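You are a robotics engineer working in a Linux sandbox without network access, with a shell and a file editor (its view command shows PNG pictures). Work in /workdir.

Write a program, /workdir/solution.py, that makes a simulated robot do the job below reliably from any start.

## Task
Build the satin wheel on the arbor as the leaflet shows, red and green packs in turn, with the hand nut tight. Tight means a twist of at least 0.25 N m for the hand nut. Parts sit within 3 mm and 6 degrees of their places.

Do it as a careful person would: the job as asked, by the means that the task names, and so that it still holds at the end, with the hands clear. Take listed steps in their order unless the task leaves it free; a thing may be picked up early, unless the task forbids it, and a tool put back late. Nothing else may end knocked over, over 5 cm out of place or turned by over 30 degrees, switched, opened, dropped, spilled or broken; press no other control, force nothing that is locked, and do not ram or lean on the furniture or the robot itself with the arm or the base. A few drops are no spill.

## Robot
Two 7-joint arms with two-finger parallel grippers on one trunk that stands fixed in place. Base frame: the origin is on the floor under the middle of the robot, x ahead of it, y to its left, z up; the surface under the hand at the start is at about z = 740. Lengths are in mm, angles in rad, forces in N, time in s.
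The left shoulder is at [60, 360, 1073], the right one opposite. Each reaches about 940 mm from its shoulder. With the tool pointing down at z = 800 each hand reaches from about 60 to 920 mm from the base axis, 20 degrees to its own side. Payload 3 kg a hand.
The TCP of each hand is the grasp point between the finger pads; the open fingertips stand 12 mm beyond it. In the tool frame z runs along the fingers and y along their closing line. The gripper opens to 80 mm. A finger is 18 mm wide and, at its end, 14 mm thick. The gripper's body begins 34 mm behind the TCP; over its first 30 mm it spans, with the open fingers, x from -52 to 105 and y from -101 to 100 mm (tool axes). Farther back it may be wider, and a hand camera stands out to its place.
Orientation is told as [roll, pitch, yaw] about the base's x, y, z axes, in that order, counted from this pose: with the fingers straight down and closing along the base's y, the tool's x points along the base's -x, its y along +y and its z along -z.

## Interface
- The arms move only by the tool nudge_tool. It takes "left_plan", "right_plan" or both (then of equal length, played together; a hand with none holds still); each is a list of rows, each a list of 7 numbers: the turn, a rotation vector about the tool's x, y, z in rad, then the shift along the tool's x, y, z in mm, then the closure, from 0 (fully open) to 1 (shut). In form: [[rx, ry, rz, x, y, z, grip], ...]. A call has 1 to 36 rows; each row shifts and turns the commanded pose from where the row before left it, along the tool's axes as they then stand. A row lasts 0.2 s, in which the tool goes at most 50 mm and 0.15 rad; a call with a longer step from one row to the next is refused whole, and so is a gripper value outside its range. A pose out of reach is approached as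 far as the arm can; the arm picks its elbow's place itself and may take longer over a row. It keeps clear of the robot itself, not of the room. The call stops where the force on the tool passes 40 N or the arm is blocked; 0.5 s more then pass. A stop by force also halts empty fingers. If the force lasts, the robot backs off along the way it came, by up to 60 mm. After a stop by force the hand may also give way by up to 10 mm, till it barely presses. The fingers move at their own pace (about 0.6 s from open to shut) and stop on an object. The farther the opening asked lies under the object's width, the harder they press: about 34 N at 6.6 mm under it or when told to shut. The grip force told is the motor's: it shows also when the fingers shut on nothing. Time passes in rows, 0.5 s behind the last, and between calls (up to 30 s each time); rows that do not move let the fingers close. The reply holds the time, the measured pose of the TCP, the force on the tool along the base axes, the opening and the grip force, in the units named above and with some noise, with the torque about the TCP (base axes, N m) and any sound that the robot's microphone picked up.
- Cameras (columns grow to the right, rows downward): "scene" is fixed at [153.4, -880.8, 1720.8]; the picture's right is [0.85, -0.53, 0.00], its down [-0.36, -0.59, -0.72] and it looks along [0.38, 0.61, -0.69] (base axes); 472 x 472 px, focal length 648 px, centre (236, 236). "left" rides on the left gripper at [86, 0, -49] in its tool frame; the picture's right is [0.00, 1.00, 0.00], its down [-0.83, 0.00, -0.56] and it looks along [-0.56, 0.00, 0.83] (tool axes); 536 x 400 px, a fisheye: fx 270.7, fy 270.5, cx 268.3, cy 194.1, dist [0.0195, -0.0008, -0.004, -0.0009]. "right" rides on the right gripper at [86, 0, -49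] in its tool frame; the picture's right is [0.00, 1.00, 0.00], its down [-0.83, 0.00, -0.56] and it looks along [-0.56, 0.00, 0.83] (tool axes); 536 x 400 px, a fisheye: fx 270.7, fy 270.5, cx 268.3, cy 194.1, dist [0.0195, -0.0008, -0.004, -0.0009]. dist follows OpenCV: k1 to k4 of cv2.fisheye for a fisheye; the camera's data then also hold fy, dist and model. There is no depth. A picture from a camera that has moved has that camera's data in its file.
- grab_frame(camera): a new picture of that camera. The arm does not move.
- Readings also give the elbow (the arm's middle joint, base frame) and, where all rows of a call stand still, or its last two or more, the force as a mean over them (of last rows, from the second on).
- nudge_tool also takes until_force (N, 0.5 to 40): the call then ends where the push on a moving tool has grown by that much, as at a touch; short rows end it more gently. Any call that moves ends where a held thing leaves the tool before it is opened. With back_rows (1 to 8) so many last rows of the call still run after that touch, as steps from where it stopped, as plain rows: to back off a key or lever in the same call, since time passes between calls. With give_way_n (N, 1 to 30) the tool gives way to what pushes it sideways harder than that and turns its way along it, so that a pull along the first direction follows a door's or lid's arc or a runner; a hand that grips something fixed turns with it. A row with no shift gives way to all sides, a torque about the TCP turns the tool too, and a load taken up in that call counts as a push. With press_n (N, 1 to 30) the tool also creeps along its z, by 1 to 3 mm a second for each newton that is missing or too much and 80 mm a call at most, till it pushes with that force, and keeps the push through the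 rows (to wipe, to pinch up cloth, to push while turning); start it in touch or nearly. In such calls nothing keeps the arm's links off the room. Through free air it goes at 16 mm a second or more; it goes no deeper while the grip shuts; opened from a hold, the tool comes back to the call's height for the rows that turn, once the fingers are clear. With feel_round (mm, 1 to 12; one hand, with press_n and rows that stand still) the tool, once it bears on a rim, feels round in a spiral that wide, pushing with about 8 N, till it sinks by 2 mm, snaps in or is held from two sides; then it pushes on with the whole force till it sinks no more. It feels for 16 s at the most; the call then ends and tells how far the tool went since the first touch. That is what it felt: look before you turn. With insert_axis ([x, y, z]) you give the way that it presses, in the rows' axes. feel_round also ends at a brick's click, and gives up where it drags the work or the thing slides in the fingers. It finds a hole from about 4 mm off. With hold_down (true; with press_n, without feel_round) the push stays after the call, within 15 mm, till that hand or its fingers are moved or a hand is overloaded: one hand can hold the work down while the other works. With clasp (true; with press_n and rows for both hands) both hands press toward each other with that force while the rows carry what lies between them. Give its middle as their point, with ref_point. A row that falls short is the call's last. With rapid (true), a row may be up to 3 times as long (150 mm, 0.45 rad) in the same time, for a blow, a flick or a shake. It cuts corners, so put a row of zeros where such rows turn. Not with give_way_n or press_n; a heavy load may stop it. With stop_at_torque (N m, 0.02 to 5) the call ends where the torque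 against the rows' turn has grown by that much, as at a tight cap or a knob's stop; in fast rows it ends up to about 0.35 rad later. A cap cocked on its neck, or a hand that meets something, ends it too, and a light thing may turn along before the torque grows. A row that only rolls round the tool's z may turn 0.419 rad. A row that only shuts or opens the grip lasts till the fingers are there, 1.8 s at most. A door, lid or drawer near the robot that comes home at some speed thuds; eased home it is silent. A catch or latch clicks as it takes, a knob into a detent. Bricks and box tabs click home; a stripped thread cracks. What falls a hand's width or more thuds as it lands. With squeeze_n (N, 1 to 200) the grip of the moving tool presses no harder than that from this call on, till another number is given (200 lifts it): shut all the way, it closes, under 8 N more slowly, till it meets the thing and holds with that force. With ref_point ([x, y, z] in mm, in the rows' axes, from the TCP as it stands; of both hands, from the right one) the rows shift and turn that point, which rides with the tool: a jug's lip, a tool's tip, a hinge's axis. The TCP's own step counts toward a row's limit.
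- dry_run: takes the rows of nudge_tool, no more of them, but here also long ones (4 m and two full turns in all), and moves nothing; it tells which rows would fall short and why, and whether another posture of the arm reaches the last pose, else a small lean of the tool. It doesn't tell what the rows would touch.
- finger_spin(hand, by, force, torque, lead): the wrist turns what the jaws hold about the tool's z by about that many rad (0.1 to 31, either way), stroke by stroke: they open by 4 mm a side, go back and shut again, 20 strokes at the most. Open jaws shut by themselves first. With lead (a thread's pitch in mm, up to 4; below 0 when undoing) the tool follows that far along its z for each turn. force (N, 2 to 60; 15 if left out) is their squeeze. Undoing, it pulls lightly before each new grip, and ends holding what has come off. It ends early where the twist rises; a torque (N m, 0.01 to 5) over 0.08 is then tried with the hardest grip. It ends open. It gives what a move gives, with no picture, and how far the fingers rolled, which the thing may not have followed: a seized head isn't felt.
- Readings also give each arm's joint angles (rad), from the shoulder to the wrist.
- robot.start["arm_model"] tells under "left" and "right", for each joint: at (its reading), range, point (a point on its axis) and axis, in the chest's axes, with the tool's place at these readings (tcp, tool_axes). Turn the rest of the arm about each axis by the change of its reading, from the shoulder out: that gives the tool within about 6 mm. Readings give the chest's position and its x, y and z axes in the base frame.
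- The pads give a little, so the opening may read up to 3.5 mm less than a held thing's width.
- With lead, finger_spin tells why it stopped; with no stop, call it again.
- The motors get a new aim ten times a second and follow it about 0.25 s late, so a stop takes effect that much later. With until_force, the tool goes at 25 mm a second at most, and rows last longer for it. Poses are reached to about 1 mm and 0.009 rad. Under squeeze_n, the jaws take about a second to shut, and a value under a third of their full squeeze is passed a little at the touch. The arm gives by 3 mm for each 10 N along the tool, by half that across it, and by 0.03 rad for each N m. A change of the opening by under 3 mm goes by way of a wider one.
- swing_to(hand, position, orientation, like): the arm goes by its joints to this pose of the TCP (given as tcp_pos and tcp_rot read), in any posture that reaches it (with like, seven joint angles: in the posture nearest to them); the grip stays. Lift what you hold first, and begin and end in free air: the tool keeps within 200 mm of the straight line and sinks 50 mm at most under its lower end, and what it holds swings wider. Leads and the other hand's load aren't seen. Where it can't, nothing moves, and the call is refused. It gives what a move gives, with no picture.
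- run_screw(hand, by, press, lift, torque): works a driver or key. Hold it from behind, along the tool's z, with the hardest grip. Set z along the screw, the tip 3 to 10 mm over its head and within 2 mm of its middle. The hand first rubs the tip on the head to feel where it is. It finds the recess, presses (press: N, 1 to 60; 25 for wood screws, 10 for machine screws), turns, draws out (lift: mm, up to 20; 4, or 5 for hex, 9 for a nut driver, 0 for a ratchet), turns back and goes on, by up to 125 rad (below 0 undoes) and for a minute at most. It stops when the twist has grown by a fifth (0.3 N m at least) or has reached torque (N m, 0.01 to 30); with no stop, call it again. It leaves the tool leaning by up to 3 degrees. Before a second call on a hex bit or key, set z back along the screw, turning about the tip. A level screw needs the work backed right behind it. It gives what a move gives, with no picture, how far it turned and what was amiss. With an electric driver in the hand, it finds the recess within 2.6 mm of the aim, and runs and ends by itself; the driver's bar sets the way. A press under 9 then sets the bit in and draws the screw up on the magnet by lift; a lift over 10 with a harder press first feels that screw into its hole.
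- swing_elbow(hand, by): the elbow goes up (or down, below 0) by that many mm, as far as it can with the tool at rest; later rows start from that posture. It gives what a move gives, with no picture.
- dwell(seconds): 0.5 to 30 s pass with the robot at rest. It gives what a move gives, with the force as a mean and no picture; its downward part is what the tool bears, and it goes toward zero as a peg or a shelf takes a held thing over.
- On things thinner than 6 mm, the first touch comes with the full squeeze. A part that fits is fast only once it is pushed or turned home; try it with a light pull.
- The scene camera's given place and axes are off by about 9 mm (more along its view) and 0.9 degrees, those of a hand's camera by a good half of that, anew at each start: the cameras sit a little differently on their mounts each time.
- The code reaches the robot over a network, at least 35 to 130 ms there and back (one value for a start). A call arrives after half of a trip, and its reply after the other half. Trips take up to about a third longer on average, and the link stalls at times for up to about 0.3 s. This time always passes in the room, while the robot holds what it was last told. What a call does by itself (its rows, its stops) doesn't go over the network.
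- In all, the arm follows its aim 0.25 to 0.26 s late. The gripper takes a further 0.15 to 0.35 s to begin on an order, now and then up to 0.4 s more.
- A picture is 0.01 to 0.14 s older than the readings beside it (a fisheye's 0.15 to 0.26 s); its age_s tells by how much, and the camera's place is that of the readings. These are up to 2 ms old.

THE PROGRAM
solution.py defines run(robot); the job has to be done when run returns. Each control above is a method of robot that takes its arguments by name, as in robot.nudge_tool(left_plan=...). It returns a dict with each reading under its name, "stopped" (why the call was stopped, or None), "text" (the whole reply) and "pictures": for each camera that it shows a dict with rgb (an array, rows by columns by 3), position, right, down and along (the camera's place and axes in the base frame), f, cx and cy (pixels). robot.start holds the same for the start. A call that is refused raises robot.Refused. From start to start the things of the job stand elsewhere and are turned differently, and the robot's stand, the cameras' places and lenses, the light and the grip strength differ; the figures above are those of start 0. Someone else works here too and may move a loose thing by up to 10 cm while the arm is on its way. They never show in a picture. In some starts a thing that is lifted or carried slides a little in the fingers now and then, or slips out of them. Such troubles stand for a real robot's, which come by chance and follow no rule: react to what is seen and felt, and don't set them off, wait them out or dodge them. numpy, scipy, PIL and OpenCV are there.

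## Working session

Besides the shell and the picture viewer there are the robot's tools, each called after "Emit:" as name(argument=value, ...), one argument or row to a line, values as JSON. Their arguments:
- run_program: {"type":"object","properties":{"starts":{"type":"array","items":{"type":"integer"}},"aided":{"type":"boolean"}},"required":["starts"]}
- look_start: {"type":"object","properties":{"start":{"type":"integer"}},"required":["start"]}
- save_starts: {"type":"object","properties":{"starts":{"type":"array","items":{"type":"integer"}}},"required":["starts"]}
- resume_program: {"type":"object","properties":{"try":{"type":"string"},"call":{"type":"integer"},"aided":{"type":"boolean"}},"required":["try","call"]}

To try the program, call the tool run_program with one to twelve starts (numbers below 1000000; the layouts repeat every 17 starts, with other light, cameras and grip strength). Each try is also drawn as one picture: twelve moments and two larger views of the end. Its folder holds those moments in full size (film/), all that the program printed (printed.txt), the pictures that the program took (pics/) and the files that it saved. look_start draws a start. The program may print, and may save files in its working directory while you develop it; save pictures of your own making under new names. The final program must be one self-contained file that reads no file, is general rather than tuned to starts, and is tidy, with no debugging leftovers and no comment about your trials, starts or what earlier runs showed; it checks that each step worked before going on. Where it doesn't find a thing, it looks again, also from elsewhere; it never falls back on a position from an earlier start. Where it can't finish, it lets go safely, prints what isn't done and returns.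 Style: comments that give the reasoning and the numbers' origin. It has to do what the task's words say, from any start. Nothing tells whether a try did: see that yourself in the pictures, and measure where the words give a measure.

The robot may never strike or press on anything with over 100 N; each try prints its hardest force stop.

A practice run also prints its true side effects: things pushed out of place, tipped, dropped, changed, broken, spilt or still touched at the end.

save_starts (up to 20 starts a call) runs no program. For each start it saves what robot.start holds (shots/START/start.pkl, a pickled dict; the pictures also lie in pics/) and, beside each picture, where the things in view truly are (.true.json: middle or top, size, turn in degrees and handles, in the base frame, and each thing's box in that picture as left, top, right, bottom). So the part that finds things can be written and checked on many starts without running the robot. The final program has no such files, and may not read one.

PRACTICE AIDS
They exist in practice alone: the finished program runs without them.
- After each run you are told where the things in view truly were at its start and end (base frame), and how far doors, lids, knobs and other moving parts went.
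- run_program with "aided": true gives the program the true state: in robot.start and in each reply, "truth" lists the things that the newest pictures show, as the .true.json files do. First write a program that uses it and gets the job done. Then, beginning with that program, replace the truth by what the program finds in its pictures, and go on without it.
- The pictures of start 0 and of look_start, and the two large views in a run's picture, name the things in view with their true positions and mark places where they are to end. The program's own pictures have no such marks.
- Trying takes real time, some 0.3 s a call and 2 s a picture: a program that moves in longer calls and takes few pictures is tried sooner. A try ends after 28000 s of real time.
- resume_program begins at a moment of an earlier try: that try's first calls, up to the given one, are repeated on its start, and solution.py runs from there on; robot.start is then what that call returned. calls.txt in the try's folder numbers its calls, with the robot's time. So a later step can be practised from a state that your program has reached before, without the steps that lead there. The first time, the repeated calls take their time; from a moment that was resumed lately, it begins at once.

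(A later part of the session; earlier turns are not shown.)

```bash
cd /workdir; cat dev/src/35_parts.py
```

```text
# ----------------------------------------------------------------------------
# The things of the job. Sizes were measured in close views; z = 0 is the underside.
# ----------------------------------------------------------------------------

PLATE_Z, SHOULDER_Z, SHAFT_Z, STUD_Z = 10.5, 45.0, 115.0, 135.0
BOLTS = [Solid.cylinder(6, 0, 15).at(shift(x, y)) for x in (-46, 46) for y in (-46, 46)]
ARBOR = [Solid.box((-60, 60), (-60, 60), (0, PLATE_Z)), Solid.cylinder(26, 0, 20), Solid.cylinder(20, 0, SHOULDER_Z),
         Solid.cylinder(10, 0, SHAFT_Z), Solid.cylinder(6, 0, STUD_Z)] + BOLTS
RACK_FLOOR, RACK = 8.0, Solid.box((-92, 92), (-40, 40), (0, 17))
# The leaflet, from the middle of its foot line: a card 420 x 300 that leans back by 28 degrees.
LEAFLET = [Solid.box((0, 6), (-210, 210), (0, 301)).at(turn(y=28 * DEG)),
           Solid.box((110, 195), (-210, 210), (0, 200)), Solid.box((20, 195), (-210, 210), (0, 35))]
CHAMFER = 0.6  # at both ends of a bore


def yaws(count, period=2 * math.pi):
    return [turn(z=period * k / count) for k in range(count)]


def both_ends(height):
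    """The two ways to stand for a part that is alike at the top and the bottom."""
    return [np.eye(4), shift(z=height) @ turn(x=math.pi)]


def grounded(kind, attitude, floor=0.0):
    """The pose of a part that rests over the origin in that attitude."""
    middle = attitude[:3, 2] * kind.height / 2
    return shift(-middle[0], -middle[1], floor - apply(attitude, kind.hull)[:, 2].min()) @ attitude


def tipped(angle):
    """The attitude of a part that is tipped about the y axis, with its own x axis along that one."""
    return turn(y=angle) @ turn(z=math.pi / 2)


class Grasp:
    """A pose of the tool in a part's frame, the part's width between the pads, and a cost for a weak hold."""

    def __init__(self, pose, width, cost=0.0):
        self.pose, self.width, self.cost = pose, width, cost

    @staticmethod
    def fan(frame, pitches, width, cost=0.0):
        """Grasps that pitch about the frame's y axis, on which the pads bear 6 mm beyond the TCP."""
        return [Grasp(frame @ turn(y=pitch * DEG) @ shift(z=6) @ FINGERS_DOWN, width, cost) for pitch in pitches]


# Pitches in degrees: to mount a part, to move it, and to turn it over.
SLIGHT, STEEP, ALL_ROUND = range(-24, 25, 12), range(-96, 97, 12), range(-180, 180, 6)


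class Kind:
    """What the parts of one kind have in common.

    period: the turn after which one looks the same (0: any turn). sure: the share of its edges
    that has to fit for it to count as seen. stages: the attitudes, a quarter turn apart and the
    upright one first, in which it can be put down. hull: its corners. outline: the corners of what
    has its colour; blanks: the outlines on its faces that have not.
    """

    def coloured(self, pose):
        return apply(pose, self.outline)


class Ring(Kind):
    """A round part with a bore. On the arbor, half of its outline can be lost in the stack's shadow."""

    period, sure, sure_on_arbor, stages = 0.0, 0.5, 0.37, 1

    def __init__(self, name, colour, radius, height, bore, grip_z):
        self.name, self.colour, self.height, self.bore, self.grip_z = name, colour, height, bore, grip_z
        self.width, self.solids = 2 * radius, [Solid.cylinder(radius, 0, height)]
        self.hull = self.outline = self.solids[0].corners()
        self.blanks, self.ends = [circle(bore, height, 12)], both_ends(height)

    def rests(self):
        """The ways it can lie, as poses over a spot on the table: flat there or on a rack, or on its edge."""
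        return [np.eye(4), shift(z=RACK_FLOOR)] + [yaw @ grounded(self, tipped(90 * DEG)) for yaw in yaws(12, math.pi)]

    @functools.lru_cache(None)
    def grasps(self, mounting):
        """Across a diameter, from the end that is up; on its edge, a ring can be taken from either."""
        return [grasp for end in self.ends for yaw in yaws(24)
                for grasp in Grasp.fan(end @ shift(z=self.grip_z) @ yaw, SLIGHT if mounting else STEEP, self.width)]

    def edges(self, eye):
        edges = [silhouette(self.outline, eye, self.colour, 2)]
        if eye[2] > self.height + 10:
            front = rim(self.outline[self.outline[:, 2] == self.height], None, 2.5)
            lower, upper = (rim(circle(self.bore, z), None, 1.5, hole=True) for z in (CHAMFER, self.height - CHAMFER))
            through = lower.points + (eye - lower.points) * self.height / eye[2]
            edges += [upper, front.only(((eye - front.points) * front.inward).sum(axis=1) < -20),
                      lower.only(np.hypot(through[:, 0], through[:, 1]) < self.bore - 1)]
        return edges


class Nut(Ring):
    """Six lobes, 48 mm over the tips and 42 over the flats, on a steel boss."""

    period, stages = 60 * DEG, 3
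    BOSS = Solid.cylinder(15, 0, 10)

    def __init__(self):
        super().__init__("hand nut", "black", 24, 26, 6.5, 16)
        a = np.arange(72) * 5 * DEG
        lobes = (22.3 + 1.7 * np.cos(6 * a))[:, None] * np.c_[np.cos(a), np.sin(a)]
        self.width, self.outline = 42, np.vstack([np.c_[lobes, np.full(72, z)] for z in (10, self.height)])
        self.solids, self.ends = [self.BOSS, Solid.cylinder(24, 10, self.height)], [np.eye(4)]
        self.blanks.append(circle(15, 0, 24))
        self.hull = np.vstack([self.outline, self.blanks[1]])

    def rests(self):
        """On either face, on two lobes, or on two lobes and the rim of the boss."""
        return ([yaw @ grounded(self, tipped(angle * DEG), floor)
                 for angle in (0, 180) for floor in (0, RACK_FLOOR) for yaw in yaws(4, self.period)]
                + [yaw @ grounded(self, tipped(angle * DEG)) for angle in (59, 90) for yaw in yaws(24)])

    @functools.lru_cache(None)
    def grasps(self, mounting):
        """To be screwed on, it is held across the flats and along the tool's axis; else also by the tips."""
        holds = [(yaw, self.width, 0) for yaw in yaws(12)[::2]]
        holds += [] if mounting else [(yaw, 48, 1) for yaw in yaws(12)[1::2]]
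        return [grasp for yaw, width, cost in holds
                for grasp in Grasp.fan(shift(z=self.grip_z) @ yaw, [0] if mounting else ALL_ROUND, width, cost)]

    def edges(self, eye):
        edges = super().edges(eye)
        if eye[2] < 0:
            edges = [edges[0].only(~Solid.cylinder(17, 0, 10).hides(eye, edges[0].points)),
                     rim(circle(15, CHAMFER), None, 2)]
        return edges


class Hub(Ring):
    """It is polished and mirrors the table, so it has a colour of its own only where it faces up."""

    period, sure, sure_on_arbor, stages = 45 * DEG, 0.75, 0.75, 2
    CHAMBER = 20.8  # from the axis to the middle of a slot's wide part

    def __init__(self):
        super().__init__("hub", "grey", 29, 40, 10.4, 31)
        self.outline = circle(29, self.height)
        slot = [(28.9, -2.3), (24.3, -2.3), (24.3, -4.5), (17.3, -4.5)]
        eighth = np.vstack([np.c_[slot + [(x, -y) for x, y in slot[::-1]], np.zeros(8)], circle(29, 0)[1:6]])
        self.face = np.vstack([apply(yaw, eighth) for yaw in yaws(8)])
        land = np.vstack([self.face[7:14], self.face[13:6:-1] + self.height * UP])  # the side between two slots
        self.lands = [apply(yaw, land) for yaw in yaws(8)]

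    @functools.lru_cache(None)
    def grasps(self, mounting):
        """Also by its ends, beside the bore: that frees it where it has rolled up against something."""
        frames = [shift(z=20) @ yaw @ turn(x=90 * DEG) @ shift(z=14) @ flip for yaw in yaws(24) for flip in yaws(2)]
        by_ends = [] if mounting else [grasp for frame in frames for grasp in Grasp.fan(frame, [0], self.height, 1)]
        return super().grasps(mounting) + by_ends

    def coloured(self, pose):
        """The end that is up; or, on its side, some 60 degrees to either side of the ridge."""
        corners = apply(pose, self.hull)
        if lean(pose) < 45 * DEG:
            return corners[(self.hull[:, 2] > 0) == (pose[2, 2] > 0)]
        return corners[unit(self.hull * [1, 1, 0]) @ pose[2, :3] > 0.45 * math.sin(lean(pose))]

    def edges(self, eye):
        """Of the end that faces the eye; or, if that is seen at under 20 degrees, of the lands that do."""
        end = self.height * (eye[2] > self.height / 2)
        if abs(unit(eye - end * UP)[2]) > math.sin(20 * DEG):
            side = silhouette(self.hull, eye, None, 2.5)
            return [rim(self.face + end * UP, None, 1.5), side.only(np.abs(side.points[:, 2] - end) > 1)]
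        facing = [land for land in self.lands if unit(land[3]) @ unit((eye - land[3]) * [1, 1, 0]) > 0.4]
        return [Edge(points, along, unit(points.mean(axis=0) - points))
                for points, along in (along_corners(land, 2) for land in facing)]


class Pack(Kind):
    """Fleece sheets in a clamp with a T-shaped foot; x runs from the foot to the fleece's end."""

    period, sure, sure_on_arbor, stages = 2 * math.pi, 0.6, 0.6, 2
    length, width, height = 60.0, 16.0, 39.0
    FLEECE = Solid.box((-10.3, 30), (-7.8, 7.8), (0, 39))
    CLAMP = Solid.box((-17, -10.3), (-5.9, 5.9), (0, 39))
    HEAD = Solid.box((-30, -24), (-4, 4), (3.2, 35.8))  # without its tapered ends
    solids, blanks, ends = [FLEECE, CLAMP, HEAD], [], both_ends(height)

    def __init__(self, colour):
        self.name, self.colour = colour + " pack", colour
        self.hull = np.vstack([solid.corners() for solid in self.solids])
        # The sheets' edges are rounded.
        self.outline = np.vstack([Solid(self.FLEECE.pose, half).corners()
                                  for half in self.FLEECE.half - 0.6 * (1 - np.eye(3))])

    def rests(self):
        """Upright or on its side, on the table or a rack; or with one end or one edge up on something.

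        The fleece is a square slab, so these leave open at which of its edges the foot is.
        """
        ways = [shift(z=z) @ turn(*np.multiply(attitude, DEG)) @ inverse(self.FLEECE.pose) for z, attitude in (
            (19.5, (0, 0)), (27.5, (0, 0)), (27, (0, 17)), (27, (0, -17)),
            (8, (90, 0)), (21, (90, 0)), (16, (65, 0)), (16, (115, 0)))]
        return [yaw @ way for way in ways for yaw in yaws(12, math.pi)]

    @functools.lru_cache(None)
    def grasps(self, mounting):
        """By the fleece's sides: deep for a firm hold, or high up for the narrow gaps between two packs.

        To be mounted, the foot has to face the camera. Held by its ends instead, a pack that
        lies on its side can be stood up by pitching the tool; held across, it can at least be moved.
        """
        holds = [(shift(12, 0, 23), self.width, 0), (shift(10, 0, 30), self.width, 0.6)]
        if mounting:
            return [grasp for frame, width, cost in holds for grasp in Grasp.fan(frame, SLIGHT, width, cost)]
        holds += [(shift(10, 0, 19.5) @ turn(x=90 * DEG), self.height, 1.8)]
        holds += [(shift(z=z) @ turn(z=90 * DEG), self.length, cost) for z, cost in ((19.5, 1.8), (10, 2.4), (29, 2.4))]
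        return [grasp for frame, width, cost in holds for flip in yaws(2)
                for grasp in Grasp.fan(frame @ flip, ALL_ROUND, width, cost)]

    def edges(self, eye):
        # Seen from the foot's side, too little of the fleece shows beside the clamp to tell its colour.
        fleece = silhouette(self.outline, eye, self.colour, 2)
        edges = [fleece.only(~hidden(eye, fleece.points, [Solid(self.CLAMP.pose, (3, 8, 19)), self.HEAD]))]
        near = np.linalg.norm(eye) < 200  # only then are the foot's edges some pixels apart
        for order, spacing in (([1, 3, 7, 5], 0.7), ([0, 4, 6, 2], 0.7), ([0, 1, 5, 4], 2), ([2, 6, 7, 3], 2)):
            face = self.CLAMP.corners()[order]  # the clamp's top, bottom and sides
            outward = unit(face.mean(axis=0) - self.CLAMP.middle)
            if (eye - face[0]) @ outward > 15:
                points, along = along_corners(face, spacing)
                border = Edge(points, along, np.cross(along, outward))
                seam = border.only(border.inward[:, 0] < -0.5)
                edges.append(Edge(seam.points, seam.along, -seam.inward, self.colour))
                edges += [border] if near else []
        if near:
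            head = silhouette(self.HEAD.corners(), eye, None, 1.2)
            edges.append(head.only((head.points[:, 2] < 35) & ~hidden(eye, head.points, self.solids[:2])))
        return edges


FLANGE = Ring("flange", "black", 29, 10, 10.4, 7.5)
COLLAR = Ring("brass collar", "brass", 16, 12, 10.6, 7.5)
HUB, NUT, RED, GREEN = Hub(), Nut(), Pack("red"), Pack("green")


class Part:
    def __init__(self, kind, pose):
        self.kind, self.pose = kind, pose

    @property
    def middle(self):
        return apply(self.pose, UP * self.kind.height / 2)

    @property
    def solids(self):
        return placed(self.kind.solids, self.pose)

    @property
    def skin(self):
        return np.vstack([solid.skin(8) for solid in self.solids])

    @property
    def lowest(self):
        return apply(self.pose, self.kind.hull)[:, 2].min()

    @property
    def tip(self):
        """The angle by which it is off upright."""
        return math.acos(np.clip(self.pose[2, 2], -1, 1))

    def right_way_up(self):
        """Tell the pose with its z axis up, if the part is alike at both ends."""
        self.pose = max((self.pose @ end for end in self.kind.ends), key=lambda pose: pose[2, 2])
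        return self


def placed(solids, pose):
    return [solid.at(pose) for solid in solids]
```

```bash
cd /workdir; cat dev/src/40_find.py
```

```text
# ----------------------------------------------------------------------------
# Finding things on the table
# ----------------------------------------------------------------------------

CELL = 3.0
PLAN_X, PLAN_Y = np.arange(300, 1020, CELL), np.arange(-700, 700, CELL)


def plan(views, colour, z, doubt=1e-6):
    """A map of the level z: how much the pictures agree that the material is there.

    The doubt counts like so many pictures that say it is not.
    """
    spots = lattice(PLAN_X, PLAN_Y, z)
    total, weight = np.zeros(spots.shape[:2]), np.full(spots.shape[:2], float(doubt))
    for view in views:
        steep = unit(view.eye - spots)[..., 2]
        near = steep > 0.5  # flatter sights could meet the other hand
        pixels = view.project(spots[near])
        share = view.usable(pixels) * steep[near] ** 3
        total[near] += share * sample(view.likeness(colour), pixels)
        weight[near] += share
    return (total / weight).astype(np.float32)


def peaks(views, colour, levels, blur, least, doubt=1e-6):
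    """Points on the levels at which the material is densest; first those that stand out most from what is round them."""
    charts = np.stack([plan(views, colour, z, doubt) for z in levels])
    dense, wide = (ndimage.gaussian_filter(charts, (0, size / CELL, size / CELL)) for size in (blur, 30))
    k, i, j = np.nonzero((dense == ndimage.maximum_filter(dense, (3, 7, 7))) & (dense > least) & (abs(PLAN_Y) < 600))
    return np.c_[PLAN_X[i], PLAN_Y[j], np.array(levels)[k]][np.argsort((wide - dense)[k, i, j])]


def best_place(chart, inside, around, angles):
    """Score and pose at which a plan is fullest under one box and emptiest in a larger one round it."""
    axis = np.arange(-240, 241, CELL)
    found = []
    for angle in angles:
        spots = apply(turn(z=-angle), lattice(axis, axis, 1))
        core = inside.distance(spots) < 0
        band = (around.distance(spots) < 0) & ~core
        match = cv2.filter2D(chart, -1, core / core.sum() - band / band.sum())
        i, j = np.unravel_index(match.argmax(), match.shape)
        found.append((match[i, j], shift(PLAN_X[i], PLAN_Y[j], TABLE_Z) @ turn(z=angle)))
    return max(found, key=lambda item: item[0])


def find_arbor(views):
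    score, pose = best_place(plan(views, "grey", TABLE_Z + PLATE_Z), ARBOR[0], Solid.box((-80, 80), (-80, 80), (0, 2)),
                             np.arange(-45, 45, 7.5) * DEG)
    return pose if score > 0.5 else None


def find_leaflet(views):
    """It faces the robot, and its foot line parts paper from table."""
    score, pose = best_place(plan(views, "paper", TABLE_Z), Solid.box((0, 21), (-210, 210), (0, 2)),
                             Solid.box((-21, 21), (-235, 235), (0, 2)), np.arange(-20, 21, 2) * DEG)
    return pose if score > 0.4 else None


def find_racks(views):
    chart, racks = plan(views, "wood", TABLE_Z + RACK_FLOOR), []
    while True:
        score, pose = best_place(chart, RACK, Solid.box((-104, 104), (-52, 52), (0, 2)), np.arange(0, 180, 3) * DEG)
        if score < 0.3:
            return racks
        racks.append(pose)
        chart[RACK.at(pose).distance(lattice(PLAN_X, PLAN_Y, TABLE_Z + 1)) < 10] = 0


def arbor_edges(eye):
    """The arbor's sharp edges as the eye sees them; the plate's come first.

    Only the plate's far edges are used: at the near ones its side blurs into its shadow.
    """
    plate = rim(apply(turn(z=45 * DEG), circle(59 * math.sqrt(2), PLATE_Z, 4)), "grey", 4)
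    plate = plate.only(((eye - plate.points) * plate.inward).sum(axis=1) > 0)
    shoulder = rim(circle(20.1, SHOULDER_Z - 0.4), None, 2)
    shaft = silhouette(Solid.cylinder(10, SHOULDER_Z, SHAFT_Z - 2).corners(), eye, None, 3)
    return [plate.only(~Solid.cylinder(23, 0, STUD_Z).hides(eye, plate.points)),
            shoulder.only(~Solid.cylinder(10.2, SHOULDER_Z + 0.5, STUD_Z).hides(eye, shoulder.points)),
            shaft.only(np.abs(shaft.along[:, 2]) > 0.9), rim(circle(4.95, STUD_Z), None, 1.5)]


def calibrate(views, arbor):
    """Fit the camera's mount and the arbor's place together, from views all round the arbor.

    Returns the arbor's pose and the share of its edges that the pictures then confirm.
    """
    camera = views[0].camera
    for reach in (24, 16, 12, 8, 5, 3, 2, 2):
        # While the error is large, only the plate's edges cannot be mistaken for others.
        sightings = [Sighting(view, arbor, edge, [], reach) for view in views
                     for edge in arbor_edges(apply(inverse(arbor), view.eye))[:1 if reach > 6 else None]]

        def moved(x):
            return arbor @ shift(x[6], x[7]) @ turn(z=x[8])

        x = solve(lambda x: np.concatenate([s.misses(moved(x), s.view.pose @ step(x[:6])) for s in sightings]),
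                     np.array([5, 5, 8, 0.02, 0.02, 0.02, 8, 8, 0.05]), 0.2 * reach)
        camera.mount, arbor = camera.mount @ step(x[:6]), moved(x)
    return arbor, sum((np.abs(s.misses(arbor)) < 1).sum() for s in sightings) / sum(s.sought for s in sightings)


def refine(part, views, blockers, spread, reaches=(6, 4, 3, 2, 2), axes=None):
    """Move a part to where the pictures show its edges. Returns the share of them that fit.

    spread: how far it may be off in shift and turn, along the given axes (else the base's).
    """
    frame = shift(*part.middle)
    frame[:3, :3] = np.eye(3) if axes is None else axes[:3, :3]
    own, total = inverse(frame) @ part.pose, np.zeros(6)
    # The shapes are true to about 0.25 mm, which from close by is no longer lost in a pixel.
    slack = 0.75 + 0.25 * max(view.camera.focal[0] / np.linalg.norm(view.eye - part.middle) for view in views)
    for reach in reaches:
        sightings = []
        for view in views:
            edges = part.kind.edges(apply(inverse(part.pose), view.eye))
            coloured = [edge for edge in edges if edge.colour]
            # Far from the fit, an edge of no particular colour is easily taken for another.
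            sightings += [Sighting(view, part.pose, edge, blockers, reach * slack)
                          for edge in (coloured if coloured and reach > 3 else edges)]
        total = solve(lambda x: np.concatenate([s.misses(frame @ step(x) @ own) for s in sightings]),
                      np.array(spread) + 1e-4, 0.25 * reach * slack, total)
        part.pose = frame @ step(total) @ own
    judged = [s for s in sightings if s.colour]  # the surer ones, where there are enough of them
    judged = judged if sum(s.sought for s in judged) >= 20 else sightings
    fitting = sum((np.abs(s.misses(part.pose)) < 1.2 * slack).sum() for s in judged)
    return fitting / max(20, sum(s.sought for s in judged))


class Patch:
    """The table round a spot as one picture shows it: above 0 where it has the colour, below where not."""

    STEP, SIZE, SLIDE = 1.5, 40, 12  # mm a cell; cells from the middle of a template, and beyond it

    def __init__(self, view, spot, colour):
        self.eye, self.spot = view.eye, spot
        axis = np.arange(-self.SIZE - self.SLIDE, self.SIZE + self.SLIDE + 1) * self.STEP
        pixels = view.project(spot + lattice(axis, axis, 0))
        # Missing colour counts for less than present colour, as a pack's foot can hide half of its fleece.
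        self.evidence = ((sample(view.likeness(colour), pixels) - 0.33) * view.usable(pixels)).astype(np.float32)

    def response(self, part):
        """How much colour the part's silhouette covers, for each slide of it over the patch."""
        image, outline = np.zeros((2 * self.SIZE + 1,) * 2, np.float32), part.kind.coloured(part.pose)
        blanks = [apply(part.pose, blank) for blank in part.kind.blanks]
        facing = [blank for blank in blanks if (blank.mean(axis=0) - part.middle) @ (self.eye - part.middle) > 0]
        for corners in [outline] + facing:
            flat = self.eye + (corners - self.eye) * (self.spot[2] - self.eye[2]) / (corners[:, 2:] - self.eye[2])
            cells = ((flat - self.spot)[:, 1::-1] / self.STEP + self.SIZE) * 16
            cv2.fillConvexPoly(image, cv2.convexHull(cells.round().astype(np.int32)), int(corners is outline), shift=4)
        return cv2.matchTemplate(self.evidence, image, cv2.TM_CCORR)


def best_views(views, spot, count=4):
    """The nearest of the views that look down steeply on the spot."""
    good = [view for view in views if unit(view.eye - spot)[2] > 0.65 and view.usable(view.project(spot))]
    return sorted(good, key=lambda view: np.linalg.norm(view.eye - spot) / unit(view.eye - spot)[2])[:count]


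def guesses(parts, views, spot):
    """Those of the parts whose silhouettes best explain the colour near a spot, one for each way to lie."""
    patches, scored, best = [Patch(view, spot, parts[0].kind.colour) for view in views], [], {}
    for part in parts:
        response = sum(patch.response(part) for patch in patches)
        cell = np.array(np.unravel_index(response.argmax(), response.shape))
        scored.append((response.max(), Part(part.kind, shift(*(cell - Patch.SLIDE) * Patch.STEP) @ part.pose)))
    for score, part in sorted(scored, key=lambda item: -item[0]):
        if score > 0:
            best.setdefault((part.kind, *part.pose[2].round(2)[2:]), part)
    return list(best.values())[:3]


def slot_wave(hub, views, blockers):
    """How much darker (modulus) the hub is at eight even places round it, and where (angle)."""
    upright = lean(hub.pose) < 45 * DEG
    rings = [circle(Hub.CHAMBER, HUB.height, 96)] if upright else [circle(29, z, 96) for z in (8, 20, 32)]
    points, total = apply(hub.pose, np.vstack(rings)), 0
    wave = np.exp(2j * math.pi * 8 * np.arange(len(points)) / 96)
    for view in views:
        pixels = view.project(points)
        seen = view.usable(pixels) & ~hidden(view.eye, points, blockers)
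        seen &= upright | (unit(points - hub.middle) @ unit(view.eye - hub.middle) > 0.5)
        if seen.any():
            level = np.log(sample(view.rgb, pixels[seen]).sum(axis=1) + 10)
            total += (level.mean() - level) @ wave[seen]
    return total


def turn_hub(hub, views, blockers):
    """Set the hub's turn by its dark slots. If it lies on its side, they also tell which way it points."""
    if hub.right_way_up().tip > 45 * DEG:
        ways = [Part(HUB, shift(*hub.middle) @ yaw @ shift(*-hub.middle) @ hub.pose) for yaw in yaws(24, math.pi)]
        hub.pose = max(ways, key=lambda way: abs(slot_wave(way, views, blockers))).pose
    hub.pose = hub.pose @ turn(z=np.angle(slot_wave(hub, views, blockers)) / 8)


def discord(hub, packs, views, blockers):
    """How much of the packs' colours is missing on their tops, were the hub in that pose; 1 for a whole pack."""
    top, total = lattice(np.arange(42, 75, 8), (-7, 0, 7), Pack.height).reshape(-1, 3), 0.0
    for kind, view in itertools.product(set(packs.values()), views):
        points = np.vstack([apply(hub @ turn(z=k * Hub.period), top) for k in packs if packs[k] is kind])
        pixels = view.project(points)
        seen = view.usable(pixels) & ~hidden(view.eye, points, blockers)
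        total += ramp(-sample(view.likeness(kind.colour), pixels[seen]), -0.7, 0).sum() / len(top)
    return total


def bare_foot(pack, views):
    """How much the top of a pack's clamp looks like metal."""
    faces = pack.pose[2, :3]
    half = np.where(np.abs(faces) == np.abs(faces).max(), 0, Pack.CLAMP.half - 1.5)
    top = Pack.CLAMP.middle + np.sign(faces) * (half == 0) * Pack.CLAMP.half
    points = apply(pack.pose, Solid(shift(*top), half).skin(3))
    return np.mean([sample(view.likeness("grey"), view.project(points)).mean() for view in views])


def turn_pack(pack, views):
    """Put the foot at that edge of the fleece where metal shows, and the pack's z up if it stands."""
    ways = [Part(pack.kind, pack.pose @ Pack.FLEECE.pose @ turn(y=k * math.pi / 2) @ inverse(Pack.FLEECE.pose))
            for k in range(4)]
    pack.pose = max(ways, key=lambda way: bare_foot(way, views) - (way.lowest < TABLE_Z - 8)).right_way_up().pose


# Spreads for refine. Between the pads a part can only slide and pitch, along the tool's axes.
ANYHOW, ON_ITS_FLOOR = (6, 6, 5, 0.15, 0.15, 0.15), (6, 6, 0, 0, 0, 0.15)
ON_THE_ARBOR, IN_THE_FINGERS = (0.4, 0.4, 5, 0.02, 0.02, 0.1), np.array([4, 0.3, 4, 0.01, 0.15, 0.01])
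FROM_CLOSE = (9, 6, 4, 3, 2, 2)  # its reaches for a picture from about 100 mm, where 1 mm is 3 px


def pin_down(part, views, bench):
    """Turn a guess into a pose. Returns the share of the edges that fit, and the part."""
    blockers = bench.blockers()
    if part.kind is HUB:
        turn_hub(part, views, blockers)
    refine(part, views, blockers, ANYHOW, (6, 6, 4))
    if isinstance(part.kind, Pack):
        turn_pack(part, views)
    share = refine(part, views, blockers, ANYHOW)
    if part.right_way_up().tip < 8 * DEG:
        # Level, it most likely stands on what is under it; knowing that sharpens the rest.
        level = Part(part.kind, shift(*part.middle[:2], bench.floor_under(part.middle)) @ turn(z=heading(part.pose)))
        level_share = refine(level, views, blockers, ON_ITS_FLOOR)
        if level_share > share - 0.1:
            return level_share, level
    # Few things lie aslant, and none sinks into the table.
    return share - 0.05 - 0.5 * ramp(TABLE_Z - part.lowest, 3, 8), part


def identify(parts, views, spot, bench):
    """Fits of the likeliest of some ways to lie at a spot, until one is beyond doubt."""
    views, fits = best_views(views, spot), []
    for part in guesses(parts, views, spot) if views else []:
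        fits.append(pin_down(part, views, bench))
        if fits[-1][0] > 0.9:
            break
    return fits


def clearest(fits, solids, wanted):
    """The parts that fit best, no more than are wanted of each kind."""
    parts, wanted = [], list(wanted)
    for share, part in sorted(fits, key=lambda fit: -fit[0]):
        # What would stand inside another thing is a picture on the leaflet, or a part seen twice.
        alone = room(part.skin, solids) > -3 and room(part.middle[None], solids) > 0
        if part.kind in wanted and share > part.kind.sure and alone:
            wanted.remove(part.kind)
            parts.append(part)
            solids = solids + part.solids
    return parts


# The kinds that share a colour, the size of a patch of it (mm), and how dense it is at least.
PATCHES = (((RED,), 5, 0.3), ((GREEN,), 5, 0.3), ((COLLAR,), 8, 0.2), ((FLANGE, NUT), 13, 0.22), ((HUB,), 13, 0.35))


def find_parts(views, bench, wanted):
    """The loose parts that lie on the table or a rack in one of their usual ways."""
    fits, solids = [], bench.blockers()
    # A fixture hides what is behind it and lends its colour to what is before it; the low plate lends only grey.
    tall = [solid.skin(20) for solid in solids if solid.middle[2] > TABLE_Z + 8]
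    views = [view.without(tall) for view in views]
    for kinds, blur, least in PATCHES:
        if not set(kinds) & set(wanted):
            continue
        if HUB in kinds:
            views = [view.without([ARBOR[0].at(bench.arbor).skin(20)]) for view in views]
        for spot in peaks(views, kinds[0].colour, [TABLE_Z + kinds[0].outline[:, 2].mean()], blur, least)[:15]:
            known = solids + [solid for share, part in fits if share > 0.8 for solid in part.solids]
            if room(np.array([[*spot[:2], TABLE_Z + 20]]), known) > 3:
                ways = [Part(kind, shift(*spot[:2], TABLE_Z) @ rest) for kind in kinds for rest in kind.rests()]
                fits += identify(ways, views, spot, bench)
    return clearest(fits, solids, wanted)


def find_strays(views, bench, wanted):
    """Parts that have come to lie on or against something, at any height and in any attitude.

    They are where their colour is left over once the known parts of that colour are blanked out.
    """
    fits, solids = [], bench.blockers()
    attitudes = [turn(*vector) for vector in Rotation.random(300, 0).as_rotvec()]
    for kinds, blur, least in PATCHES:
        kinds = [kind for kind in kinds if kind in wanted]
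        if not kinds:
            continue
        alike = [part.skin for part in bench.mounted() + bench.loose if part.kind.colour == kinds[0].colour]
        rest = [view.without(alike) for view in views]
        spots = peaks(rest, kinds[0].colour, TABLE_Z + np.arange(5, STUD_Z, 10), blur, least, doubt=1)
        for spot in [spot for spot in spots if room(spot[None], solids) > 3][:4]:
            for ways in ([Part(kind, pose) for kind in kinds for pose in kind.rests()],
                         [Part(kind, pose) for kind in kinds for pose in attitudes]):
                for way in ways:
                    way.pose = shift(*spot - way.kind.coloured(way.pose).mean(axis=0)) @ way.pose
                fits += identify(ways, rest, spot, bench)
    return clearest(fits, solids, wanted)


def slotted(ring, views, blockers):
    """Whether the hub's slots show on a ring's face. They give steps of over 15 %, a flange's face under 7 %."""
    face, steps = apply(ring.pose, circle(Hub.CHAMBER, ring.kind.height, 96)), []
    for view in views:
        level = np.log(sample(view.rgb, view.project(face)).sum(axis=1) + 10)
        steps += list(np.abs(level - np.roll(level, 1))[~hidden(view.eye, face, blockers)])
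    return np.percentile(steps + [0], 75) > 0.1


def find_on_arbor(kind, seat, views, blockers):
    """The part, if the pictures show one on that seat or stuck on the way down to it."""
    found, best = None, kind.sure_on_arbor
    for z, yaw in itertools.product(range(0, 45, 8), yaws(4 if kind is NUT else 1, NUT.period)):
        part = Part(kind, raised(seat, z) @ yaw)
        if kind is HUB:
            turn_hub(part, views, blockers)
        share = refine(part, views, blockers, ON_THE_ARBOR)
        if share > best and not (kind is FLANGE and slotted(part, views, blockers)):  # the hub has the same outline
            found, best = part, share
        if best > 0.8:
            break
    return found
```

```bash
cd /workdir; cat dev/src/50_arm.py dev/src/60_plan.py
```

```text
# ----------------------------------------------------------------------------
# The arms
# ----------------------------------------------------------------------------

# Link lengths, from the arm model in robot.start: shoulder to elbow, elbow to wrist, the
# forearm's axis against that chord, the wrist's offset, and from there to the TCP.
UPPER_ARM, FOREARM, FOREARM_KINK, WRIST_OFFSET, HAND_LENGTH = 326.6, 392.8, 12.1 * DEG, 88.0, 207.0
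ROW_SHIFT, ROW_TURN, MOST_ROWS = 45.0, 0.14, 36  # just inside nudge_tool's limits
STILL = 3  # rows at rest after which a picture and the readings agree
BODY_SKIN = np.vstack([solid.skin(16 if solid.rounded else 8) for solid in BODY])
WRIST_SKIN = 75 * unit(Solid(np.eye(4), (1, 1, 1)).skin(0.5))  # a ball round the wrist's joints
Posture = collections.namedtuple("Posture", "slack bend skew roll wrist")


class Setback(Exception):
    """A step has not gone as planned."""


def tool_at(x, y, z, yaw):
    return shift(x, y, z) @ turn(z=yaw) @ FINGERS_DOWN


def tilt_and_yaw(tool):
    """The tool's attitude as a yaw about the vertical, then a tilt (a rotation vector)."""
    axis = np.array([tool[1, 2], -tool[0, 2], 0.0])
    tilt = unit(axis) * math.atan2(np.linalg.norm(axis), -tool[2, 2])
    return tilt, heading(turn(*-tilt) @ tool @ FINGERS_DOWN)


def line(start, goal, stride):
    """The poses, one for each row, of a short straight move."""
    count = 1 + int(max(apart(start, goal), askew(start, goal) * ROW_SHIFT / ROW_TURN) / stride)
    return [start @ step(between(start, goal) * (k + 1) / count) for k in range(count)]


@functools.lru_cache(None)
def finger_skin(opening):
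    return np.vstack([solid.skin(6) for solid in finger_solids(opening)])


class Link:
    """The line to the robot. It keeps the newest readings, which cover both arms."""

    def __init__(self, robot):
        self.robot, self.readings = robot, robot.start

    def ask(self, control, **arguments):
        try:
            return getattr(self.robot, control)(**arguments)
        except self.robot.Refused as refusal:
            raise Setback(f"{control} was refused: {refusal}") from None

    def do(self, control, **arguments):
        """Call a control that moves. Returns why it stopped early, if it did."""
        self.readings = self.ask(control, **arguments)
        return self.readings["stopped"]


class Load(Part):
    """A part in the fingers, with its pose in the tool's frame."""

    def __init__(self, kind, grasp):
        super().__init__(kind, inverse(grasp.pose))
        self.width, self.first_grasp = grasp.width, grasp  # before any slide

    @property
    def grasp(self):
        return Grasp(inverse(self.pose), self.width)


class Arm:
    def __init__(self, link, name):
        self.link, self.name, self.side = link, name, 1 if name == "left" else -1
        model = link.readings["arm_model"][name]
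        self.shoulder = np.add(model["point"][0], link.readings["chest position"])
        self.roll_range = model["range"][6]
        self.rest_pose = tool_at(460, self.side * 520, 1050, 0)  # out of the other arm's way
        self.closure, self.load = 0.0, None
        self.failures = []  # tool poses at which something went wrong; others are tried first
        picture = link.readings["pictures"][name]
        self.camera = Camera(picture, self.pose)
        self.first_view = View(picture, self.camera, self.pose, self.opening)

    def reading(self, what):
        return self.link.readings[f"{self.name}_{what}"]

    @property
    def pose(self):
        pose = shift(*self.reading("tcp_pos"))
        pose[:3, :3] = Rotation.from_euler("xyz", self.reading("tcp_rot")).as_matrix()
        return pose @ FINGERS_DOWN

    @property
    def opening(self):
        return self.reading("grip_width")

    def posture(self, tool):
        """With the elbow up: the reach left over, the wrist's bend and skew, joint 7, and the wrist's place."""
        down = tool[:3, 2]
        root = tool[:3, 3] - HAND_LENGTH * down - self.shoulder
        forearm = unit(root)
        # With a nearly straight wrist the forearm tells little about the way the wrist faces;
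        # the robot then keeps it facing outward and moves the elbow instead.
        outward = 0.7 * unit(root * [1, 1, 0]) + 0.3 * UP * (down @ unit(root * [1, 1, 0]))
        for _ in range(3):
            out = forearm + outward
            out = unit(out - (out @ down) * down)
            line = root - WRIST_OFFSET * out
            span = max(100.0, math.sqrt(line @ line))
            line = line / span
            dip = FOREARM_KINK + math.acos(min(1.0, (FOREARM ** 2 + span ** 2 - UPPER_ARM ** 2) / (2 * FOREARM * span)))
            forearm = line * math.cos(dip) - unit(UP - line[2] * line) * math.sin(dip)
        ahead, along = forearm @ out, forearm @ down
        roll, middle = self.side * math.atan2(-out @ tool[:3, 1], -out @ tool[:3, 0]), sum(self.roll_range) / 2
        return Posture(UPPER_ARM + FOREARM - span, math.atan2(ahead, along),
                       math.sqrt(max(0.0, 1 - ahead ** 2 - along ** 2)), wrap(roll - middle),
                       self.shoulder + span * line)

    def strain(self, tool):
        """How awkward a pose is; a tilt of 20 degrees counts 1. Infinite for one out of easy reach."""
        if tool[2, 2] > -math.cos(66 * DEG):
            return math.inf
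        slack, bend, skew, roll, _ = self.posture(tool)
        stop = (self.roll_range[1] - self.roll_range[0]) / 2
        if slack < 5 or not -0.15 < bend < 2.5 or skew > 0.25 or abs(roll) > stop - 0.35:
            return math.inf
        return (lean(tool) / (20 * DEG) + 0.5 * ramp(-slack, -45, -5) + 0.5 * ramp(abs(roll), 1.0, stop)
                + 4 * sum(apart(tool, pose) < 25 and askew(tool, pose) < 0.3 for pose in self.failures))

    def drawn_in(self, tool):
        """The pose, moved toward the shoulder if the arm would have to stretch for it."""
        while self.posture(tool).slack < 5:
            tool = shift(*(3 * unit((self.shoulder - tool[:3, 3]) * [1, 1, 0]))) @ tool
        return tool

    def skin(self, tool, opening):
        """Points on the fingers, the rest of the hand and the wrist, with the tool at that pose."""
        return np.vstack([apply(tool, finger_skin(round(opening))), apply(tool, BODY_SKIN),
                          self.posture(tool).wrist + WRIST_SKIN])

    def sweep(self, goal):
        """Poses, a row apart, on the straight way to the goal; they turn the way that joint 7 can."""
        start = self.pose
        (tilt0, yaw0), (tilt1, yaw1) = tilt_and_yaw(start), tilt_and_yaw(goal)
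        rolled = self.side * (self.posture(goal).roll - self.posture(start).roll)
        swing = rolled + wrap(yaw1 - yaw0 - rolled)
        turned = abs(swing) + np.linalg.norm(tilt1 - tilt0)
        count = 1 + int(max(apart(start, goal) / (0.9 * ROW_SHIFT), turned / ROW_TURN))
        return [shift(*(start[:3, 3] + share * (goal[:3, 3] - start[:3, 3])))
                @ turn(*(tilt0 + share * (tilt1 - tilt0))) @ turn(z=yaw0 + share * swing) @ FINGERS_DOWN
                for share in np.linspace(0, 1, count + 1)]

    def path(self, goals, stride=ROW_SHIFT):
        return [pose for start, goal in zip([self.pose, *goals], goals) for pose in line(start, goal, stride)]

    def rows(self, poses):
        return [[float(v) for v in np.roll(between(a, b), 3)] + [self.closure]
                for a, b in zip([self.pose] + poses, poses)]

    def can_follow(self, goals):
        rows = self.rows(goals[:-2:1 + len(goals) // 20] + goals[-2:])
        return "fall short" not in self.link.ask("dry_run", **{f"{self.name}_plan": rows})["text"]

    def play(self, poses, rest=0, **options):
        """Go through the poses and stand still for some rows. Returns why it stopped early, if it did."""
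        rows = self.rows(poses) + [[0.0] * 6 + [self.closure]] * rest
        for first in range(0, len(rows), MOST_ROWS):
            stopped = self.link.do("nudge_tool", **{f"{self.name}_plan": rows[first:first + MOST_ROWS]}, **options)
            self.check_grip()
            if stopped:
                return stopped
        return None

    def check_grip(self):
        """The pads give by up to 3.5 mm, so a grip that reads 5 mm off holds something else or nothing."""
        if self.load and abs(self.opening - self.load.width) > 5:
            self.link.do("dwell", seconds=1)  # the fingers may still be on their way
            name, self.load.width = self.load.kind.name, self.opening
            if self.opening < 3:
                self.load = None
            raise Setback(f"the {name} " + ("is not held as it should be" if self.load else "is not in the fingers"))

    def misses(self, goal, mm, rad):
        return apart(self.pose, goal) > mm or askew(self.pose, goal) > rad

    def go(self, *goals, stride=ROW_SHIFT, rest=0):
        """Move through free air, and make sure of having arrived."""
        stopped = self.play(self.path(goals, stride), rest)
        # Rows follow the commanded axes, which are up to 0.009 rad off: a long move ends some mm off.
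        if not stopped and self.misses(goals[-1], 3.5, 0.02):
            stopped = self.play(self.path(goals[-1:], stride), rest)
        if stopped or self.misses(goals[-1], 6, 0.05):
            raise Setback(f"the {self.name} arm did not arrive: {stopped or 'out of reach'}")

    def feel(self, goal, force, stride=5.0):
        """Move slowly until that force is met. Returns how far short of the goal that stopped the tool.

        Touching something hard at full stride gives a jolt of 40 N, so the last 4 mm go slower.
        """
        start = self.pose
        near = start @ step(between(start, goal) * max(0.0, 1 - 4 / (apart(start, goal) + 1e-6)))
        stopped = self.play(line(start, near, stride) + line(near, goal, 1.5), until_force=force)
        return (goal - self.pose)[:3, 3] @ unit((goal - start)[:3, 3]) if stopped else 0.0

    def settle(self, goal):
        """A move ends a millimetre or two off; a few corrections mostly halve that."""
        for _ in range(3):
            if np.linalg.norm(goal[:2, 3] - self.pose[:2, 3]) > 0.6:
                self.go(goal, rest=1)

    def raise_elbow(self):
        """Over many moves the elbow drifts sideways, toward the other arm's."""
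        self.link.do("swing_elbow", hand=self.name, by=UPPER_ARM)

    def aim_fingers(self, opening):
        """The opening that the fingers take during the next move."""
        self.closure = float(np.clip(1 - opening / FULL_OPENING, 0, 1))

    def set_opening(self, opening):
        self.aim_fingers(opening)
        self.play([], 1)

    def look(self):
        picture = self.link.ask("grab_frame", camera=self.name)["pictures"][self.name]
        return View(picture, self.camera, self.pose, self.opening)


# ----------------------------------------------------------------------------
# The bench, and the choice of arm, grasp and place
# ----------------------------------------------------------------------------

ORDER = [FLANGE, HUB] + 4 * [RED] + 4 * [GREEN] + [FLANGE, COLLAR, NUT]  # the leaflet's steps 2 to 8
PACK_RADIUS = Hub.CHAMBER - Pack.HEAD.middle[0]  # from the axis to a mounted pack's origin
PALM_STOP = TABLE_Z + STUD_Z - 28  # lower than this, the palm (34 mm behind the TCP) nears the stud
WHEEL = Solid.cylinder(PACK_RADIUS + 30, SHOULDER_Z + 10, SHOULDER_Z + 50)  # the room that the packs will take
NEAR_WHEEL = 170.0  # farther from the axis, the wheel is hardly in the hand's way
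LET_GO = 7.0  # the fingers open this much to let go; between mounted packs there is no room for more
HOVER = 60.0  # a part is looked at with the tool this far above its grasp


class Bench:
    """What is known of the table: the fixtures, the wheel so far and the loose parts."""

    def __init__(self):
        self.arbor = self.leaflet = self.hub = None
        self.racks, self.loose, self.rings = [], [], []
        self.packs = {}  # the mounted ones' kinds, by the hub's slot; red in the even slots

    def slot(self, k):
        return self.hub.pose @ turn(z=k * Hub.period) @ shift(PACK_RADIUS)

    @property
    def wheel_turn(self):
        """The angle from the plate's first side to slot 0."""
        return heading(inverse(self.arbor) @ self.hub.pose)

    @property
    def next_seat(self):
        """The pose of the next ring on the stack."""
        return raised(self.arbor, SHOULDER_Z + sum(ring.kind.height for ring in self.rings))

    def floor_under(self, point):
        """The height of the table, a rack or the arbor's plate there."""
        floors = [(RACK.at(pose), RACK_FLOOR) for pose in self.racks] + [(ARBOR[0].at(self.arbor), PLATE_Z)]
        return TABLE_Z + sum(z for solid, z in floors if solid.distance(np.r_[point[:2], TABLE_Z + 1]) < 0)

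    def mounted(self, turned=0):
        """The parts on the arbor, with the wheel turned on by so many slots."""
        return self.rings + [Part(kind, self.slot(k + turned)) for k, kind in self.packs.items()]

    def fixtures(self, turned=0):
        """The solids of all that is not loose."""
        solids = [solid for part in self.mounted(turned) for solid in part.solids]
        for shape, pose in ((ARBOR, self.arbor), (LEAFLET, self.leaflet)):
            solids += [] if pose is None else placed(shape, pose)
        return solids

    def blockers(self, but=None, turned=0):
        """The solids that can hide a part."""
        return self.fixtures(turned) + [solid for part in self.loose if part is not but for solid in part.solids]

    def obstacles(self, but=None, turned=0):
        return self.blockers(but, turned) + [RACK.at(pose) for pose in self.racks]


# Where a part can be brought, and the obstacles there. For a pack's seat also the slot, and the
# wheel's turn that brings that slot there.
Place = collections.namedtuple("Place", "pose solids cost slot wheel_turn", defaults=(0.0, None, 0.0))
Plan = collections.namedtuple("Plan", "part arm grasp opening place mounting")


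def seats(bench, kind):
    """The places at which the next part can go on the arbor."""
    if isinstance(kind, Ring):
        # In steps of 45 degrees, the hub's slots suit the plate.
        return [Place(bench.next_seat @ yaw, bench.obstacles()) for yaw in yaws(8)]
    slots, places = range(kind is GREEN, 8, 2), []
    for k in slots:
        # If this slot is taken, a free one can be turned here.
        free = min((j for j in slots if j not in bench.packs), key=lambda j: abs(wrap(k - j, 8)))
        angle = wrap(k - free, 8) * Hub.period
        places.append(Place(bench.slot(k), bench.obstacles(turned=k - free), abs(angle), free, angle))
    return places


def free_spots(bench, part, count=5):
    """Bare spots on the table between the robot and the arbor, the easiest for both arms first."""
    solids = bench.obstacles(part)
    spots = lattice(np.arange(450, 700, 30), np.arange(-420, 421, 30), TABLE_Z).reshape(-1, 3)
    spots = spots[np.linalg.norm(spots - bench.arbor[:3, 3], axis=1) > NEAR_WHEEL + 10]
    gap = np.min([solid.distance(spots + z * UP) for solid in solids for z in (5, 70)], axis=0)
    chosen = []
    for k in np.argsort(np.abs(spots[:, 1]) + spots[:, 0] - 4 * np.minimum(gap, 110)):
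        if gap[k] > 60 and all(np.linalg.norm(spots[k] - spot) > 80 for spot in chosen):
            chosen.append(spots[k])
    return chosen[:count]


def set_downs(bench, arms, part):
    """The places on the table at which a part can be put down, to be taken anew.

    Those are best where it stands upright and either arm can take it, above all the one nearer
    to the arbor. One grasp turns a part by a quarter at most, and only where the hand has room
    to lean; so a part that has fallen over may have to go through several stages.
    """
    kind, solids = part.kind, bench.obstacles(part)
    arms = sorted(arms, key=lambda arm: np.linalg.norm(arm.shoulder - bench.arbor[:3, 3]))
    places = []
    for stage in range(min(kind.stages, 1 + round(part.tip / (90 * DEG)))):
        stand = grounded(kind, tipped(stage * 90 * DEG))
        onward = [stand @ grasp.pose for grasp in kind.grasps(True) if lean(grasp.pose) < DEG][::3]
        if stage:
            onward = [shift(z=16) @ turn(y=48 * DEG) @ FINGERS_DOWN]
        for rank, spot in enumerate(free_spots(bench, part)):
            for yaw in yaws(12):
                tools = [shift(*spot) @ yaw @ tool for tool in onward]
                cost = 7 * stage + 0.2 * rank + sum(weight * min(2 + 2 * stage, *map(arm.strain, tools))
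                                                    for weight, arm in zip((1.0, 0.4), arms))
                cost += min(3, tightness(arms[0], tools[0], FULL_OPENING, solids)) if stage else 0
                places += [Place(shift(*spot) @ yaw @ stand @ end, solids, cost) for end in kind.ends]
    return places


def tips_above(tool, width, floor):
    """The pose, raised if need be so that the fingertips, a little opened, stay 2 mm above the floor."""
    return raised(tool, max(0.0, floor + 2 - apply(tool, finger_skin(round(width + 10)))[:, 2].min()))


def tool_for(kind, pose, grasp, mounting):
    """The tool's pose when it lets go of a part.

    A ring slides down the rest of the shaft by itself. On the table, a part rocks into place from
    10 degrees off, so a hand that would have to lean far is spared that much.
    """
    tool = pose @ grasp.pose
    if mounting:
        return at_height(tool, max(tool[2, 3] + 1, PALM_STOP)) if isinstance(kind, Ring) else tool
    if -math.cos(30 * DEG) < tool[2, 2] < 0:
        foot = shift(*Part(kind, pose).middle[:2], TABLE_Z)
        ease = foot @ turn(*-10 * DEG * unit(tilt_and_yaw(tool)[0])) @ inverse(foot)
        tool = raised(ease @ tool, Part(kind, pose).lowest - Part(kind, ease @ pose).lowest)
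    return tips_above(tool, grasp.width, TABLE_Z)


def tightness(arm, tool, opening, solids, least_room=1.5):
    """The cost of having little room on the way straight down to a pose; infinite for too little."""
    skin = arm.skin(tool, opening)
    fingers = len(finger_skin(round(opening)))
    if min(skin[:fingers, 2].min() + 0.5, skin[fingers:, 2].min() - 2) < TABLE_Z + least_room:
        return math.inf
    least = math.inf
    for z in (0, 30, 60, 90):
        least = min(least, room(skin + z * UP, solids, 10))
        if least < least_room:
            return math.inf
    return 1.5 * ramp(-least, -7.5, -1.5)


def picks(arms, parts, mounting):
    """Strain, part, arm and grasp for each way in which an arm reaches a part, the easiest first."""
    found = []
    for part in parts:
        for grasp in part.kind.grasps(mounting):
            tool = part.pose @ grasp.pose
            if tool[2, 2] > -0.4:
                continue
            tool = tips_above(tool, grasp.width, max(part.lowest, TABLE_Z))
            for arm in arms:
                strain = arm.strain(tool) + grasp.cost
                if strain < math.inf and arm.strain(raised(tool, HOVER)) < math.inf:
                    found.append((strain, part, arm, Grasp(inverse(part.pose) @ tool, grasp.width)))
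    return sorted(found, key=lambda pick: pick[0])


def way_up(bench, part):
    """The shifts that lift a part: far enough to draw a pack out of its slot, and from under the wheel outward first."""
    wheel = [solid for mounted in bench.mounted() for solid in mounted.solids]
    outward, out = unit((part.middle - bench.arbor[:3, 3]) * [1, 1, 0]), 0
    column = np.vstack([part.skin + z * UP for z in (20, 40, 60)])
    while part.lowest < TABLE_Z + SHOULDER_Z - 5 and room(column + out * outward, wheel) < 2:
        out += 5
    ways = [5 * UP, 5 * UP + out * outward] if out else []
    return [shift(*way) for way in ways + [(HUB.height + 5) * UP + out * outward]]


def hemmed_in(bench, arms, part):
    """Whether the finished wheel would leave no easy way to take the part."""
    wheel = [WHEEL.at(bench.arbor)]
    if apart(part.pose, bench.arbor) > NEAR_WHEEL:
        return False
    if room(part.skin * [1, 1, 0] + wheel[0].middle * UP, wheel) < 4:
        return True
    return not any(strain + tightness(arm, part.pose @ grasp.pose, grasp.width + 10, bench.obstacles() + wheel) < 2
                   for strain, _, arm, grasp in picks(arms, [part], False) if strain < 2)


def best_target(arm, kind, grasp, places, mounting, bound=math.inf):
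    """The cheapest of the places for a part in that grasp, and its cost; no place if none is under the bound."""
    options, best = [], None
    for place in places:
        if place.cost < bound and (place.pose @ grasp.pose)[2, 2] < -0.3:
            tool = tool_for(kind, place.pose, grasp, mounting)
            options.append((place.cost + arm.strain(tool), tool, place))
    for cost, tool, place in sorted(options, key=lambda option: option[0]):
        if cost < bound and arm.strain(raised(tool, HOVER)) < math.inf:
            cost += tightness(arm, tool, grasp.width + LET_GO, place.solids)
            best, bound = (place, cost) if cost < bound else (best, bound)
    return best, bound


def best_plan(bench, arms, parts, mounting):
    """The cheapest way to bring one of the parts to its seat, or else to where it is easier to take."""
    kind, solids = parts[0].kind, bench.obstacles()
    places = seats(bench, kind) if mounting else set_downs(bench, arms, parts[0])
    best, bound = None, math.inf
    for cost, part, arm, grasp in picks(arms, parts, mounting):
        if cost >= bound:
            break
        # A wide opening forgives errors, a narrow one fits between neighbours.
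        extra, opening = min((tightness(arm, part.pose @ grasp.pose, grasp.width + play, solids), grasp.width + play)
                             for play in (10, 16))
        if cost + extra < bound:
            place, rest = best_target(arm, kind, grasp, places, mounting, bound - cost - extra)
            if place:
                best, bound = Plan(part, arm, grasp, opening, place, mounting), cost + extra + rest
    return best


def best_turn(bench, arms, angle):
    """The arm and its tool's arc that turn the wheel by one of the packs: by the angle, or a share of it."""
    grasps = [grasp.pose for grasp in RED.grasps(False)
              if grasp.width == Pack.width and grasp.cost and lean(grasp.pose) < 0.5]
    options = []
    for arm, k, grasp, share in itertools.product(arms, bench.packs, grasps, (1, 0.5, 0.25)):
        arc = [bench.slot(k + turned / Hub.period) @ grasp
               for turned in np.linspace(0, share * angle, math.ceil(abs(share * angle) / 0.1) + 1)]
        options.append((max(map(arm.strain, arc[::3] + arc[-1:])) + 1 / share, arm, arc))
    for strain, arm, arc in sorted(options, key=lambda option: option[0]):
        turned = heading(arc[-1] @ inverse(arc[0])) / Hub.period
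        if (strain + arm.strain(raised(arc[0], HOVER))
                + tightness(arm, arc[0], Pack.width + LET_GO, bench.obstacles())
                + tightness(arm, arc[-1], Pack.width + LET_GO, bench.obstacles(turned=turned))) < math.inf:
            return arm, arc
    return None, None
```

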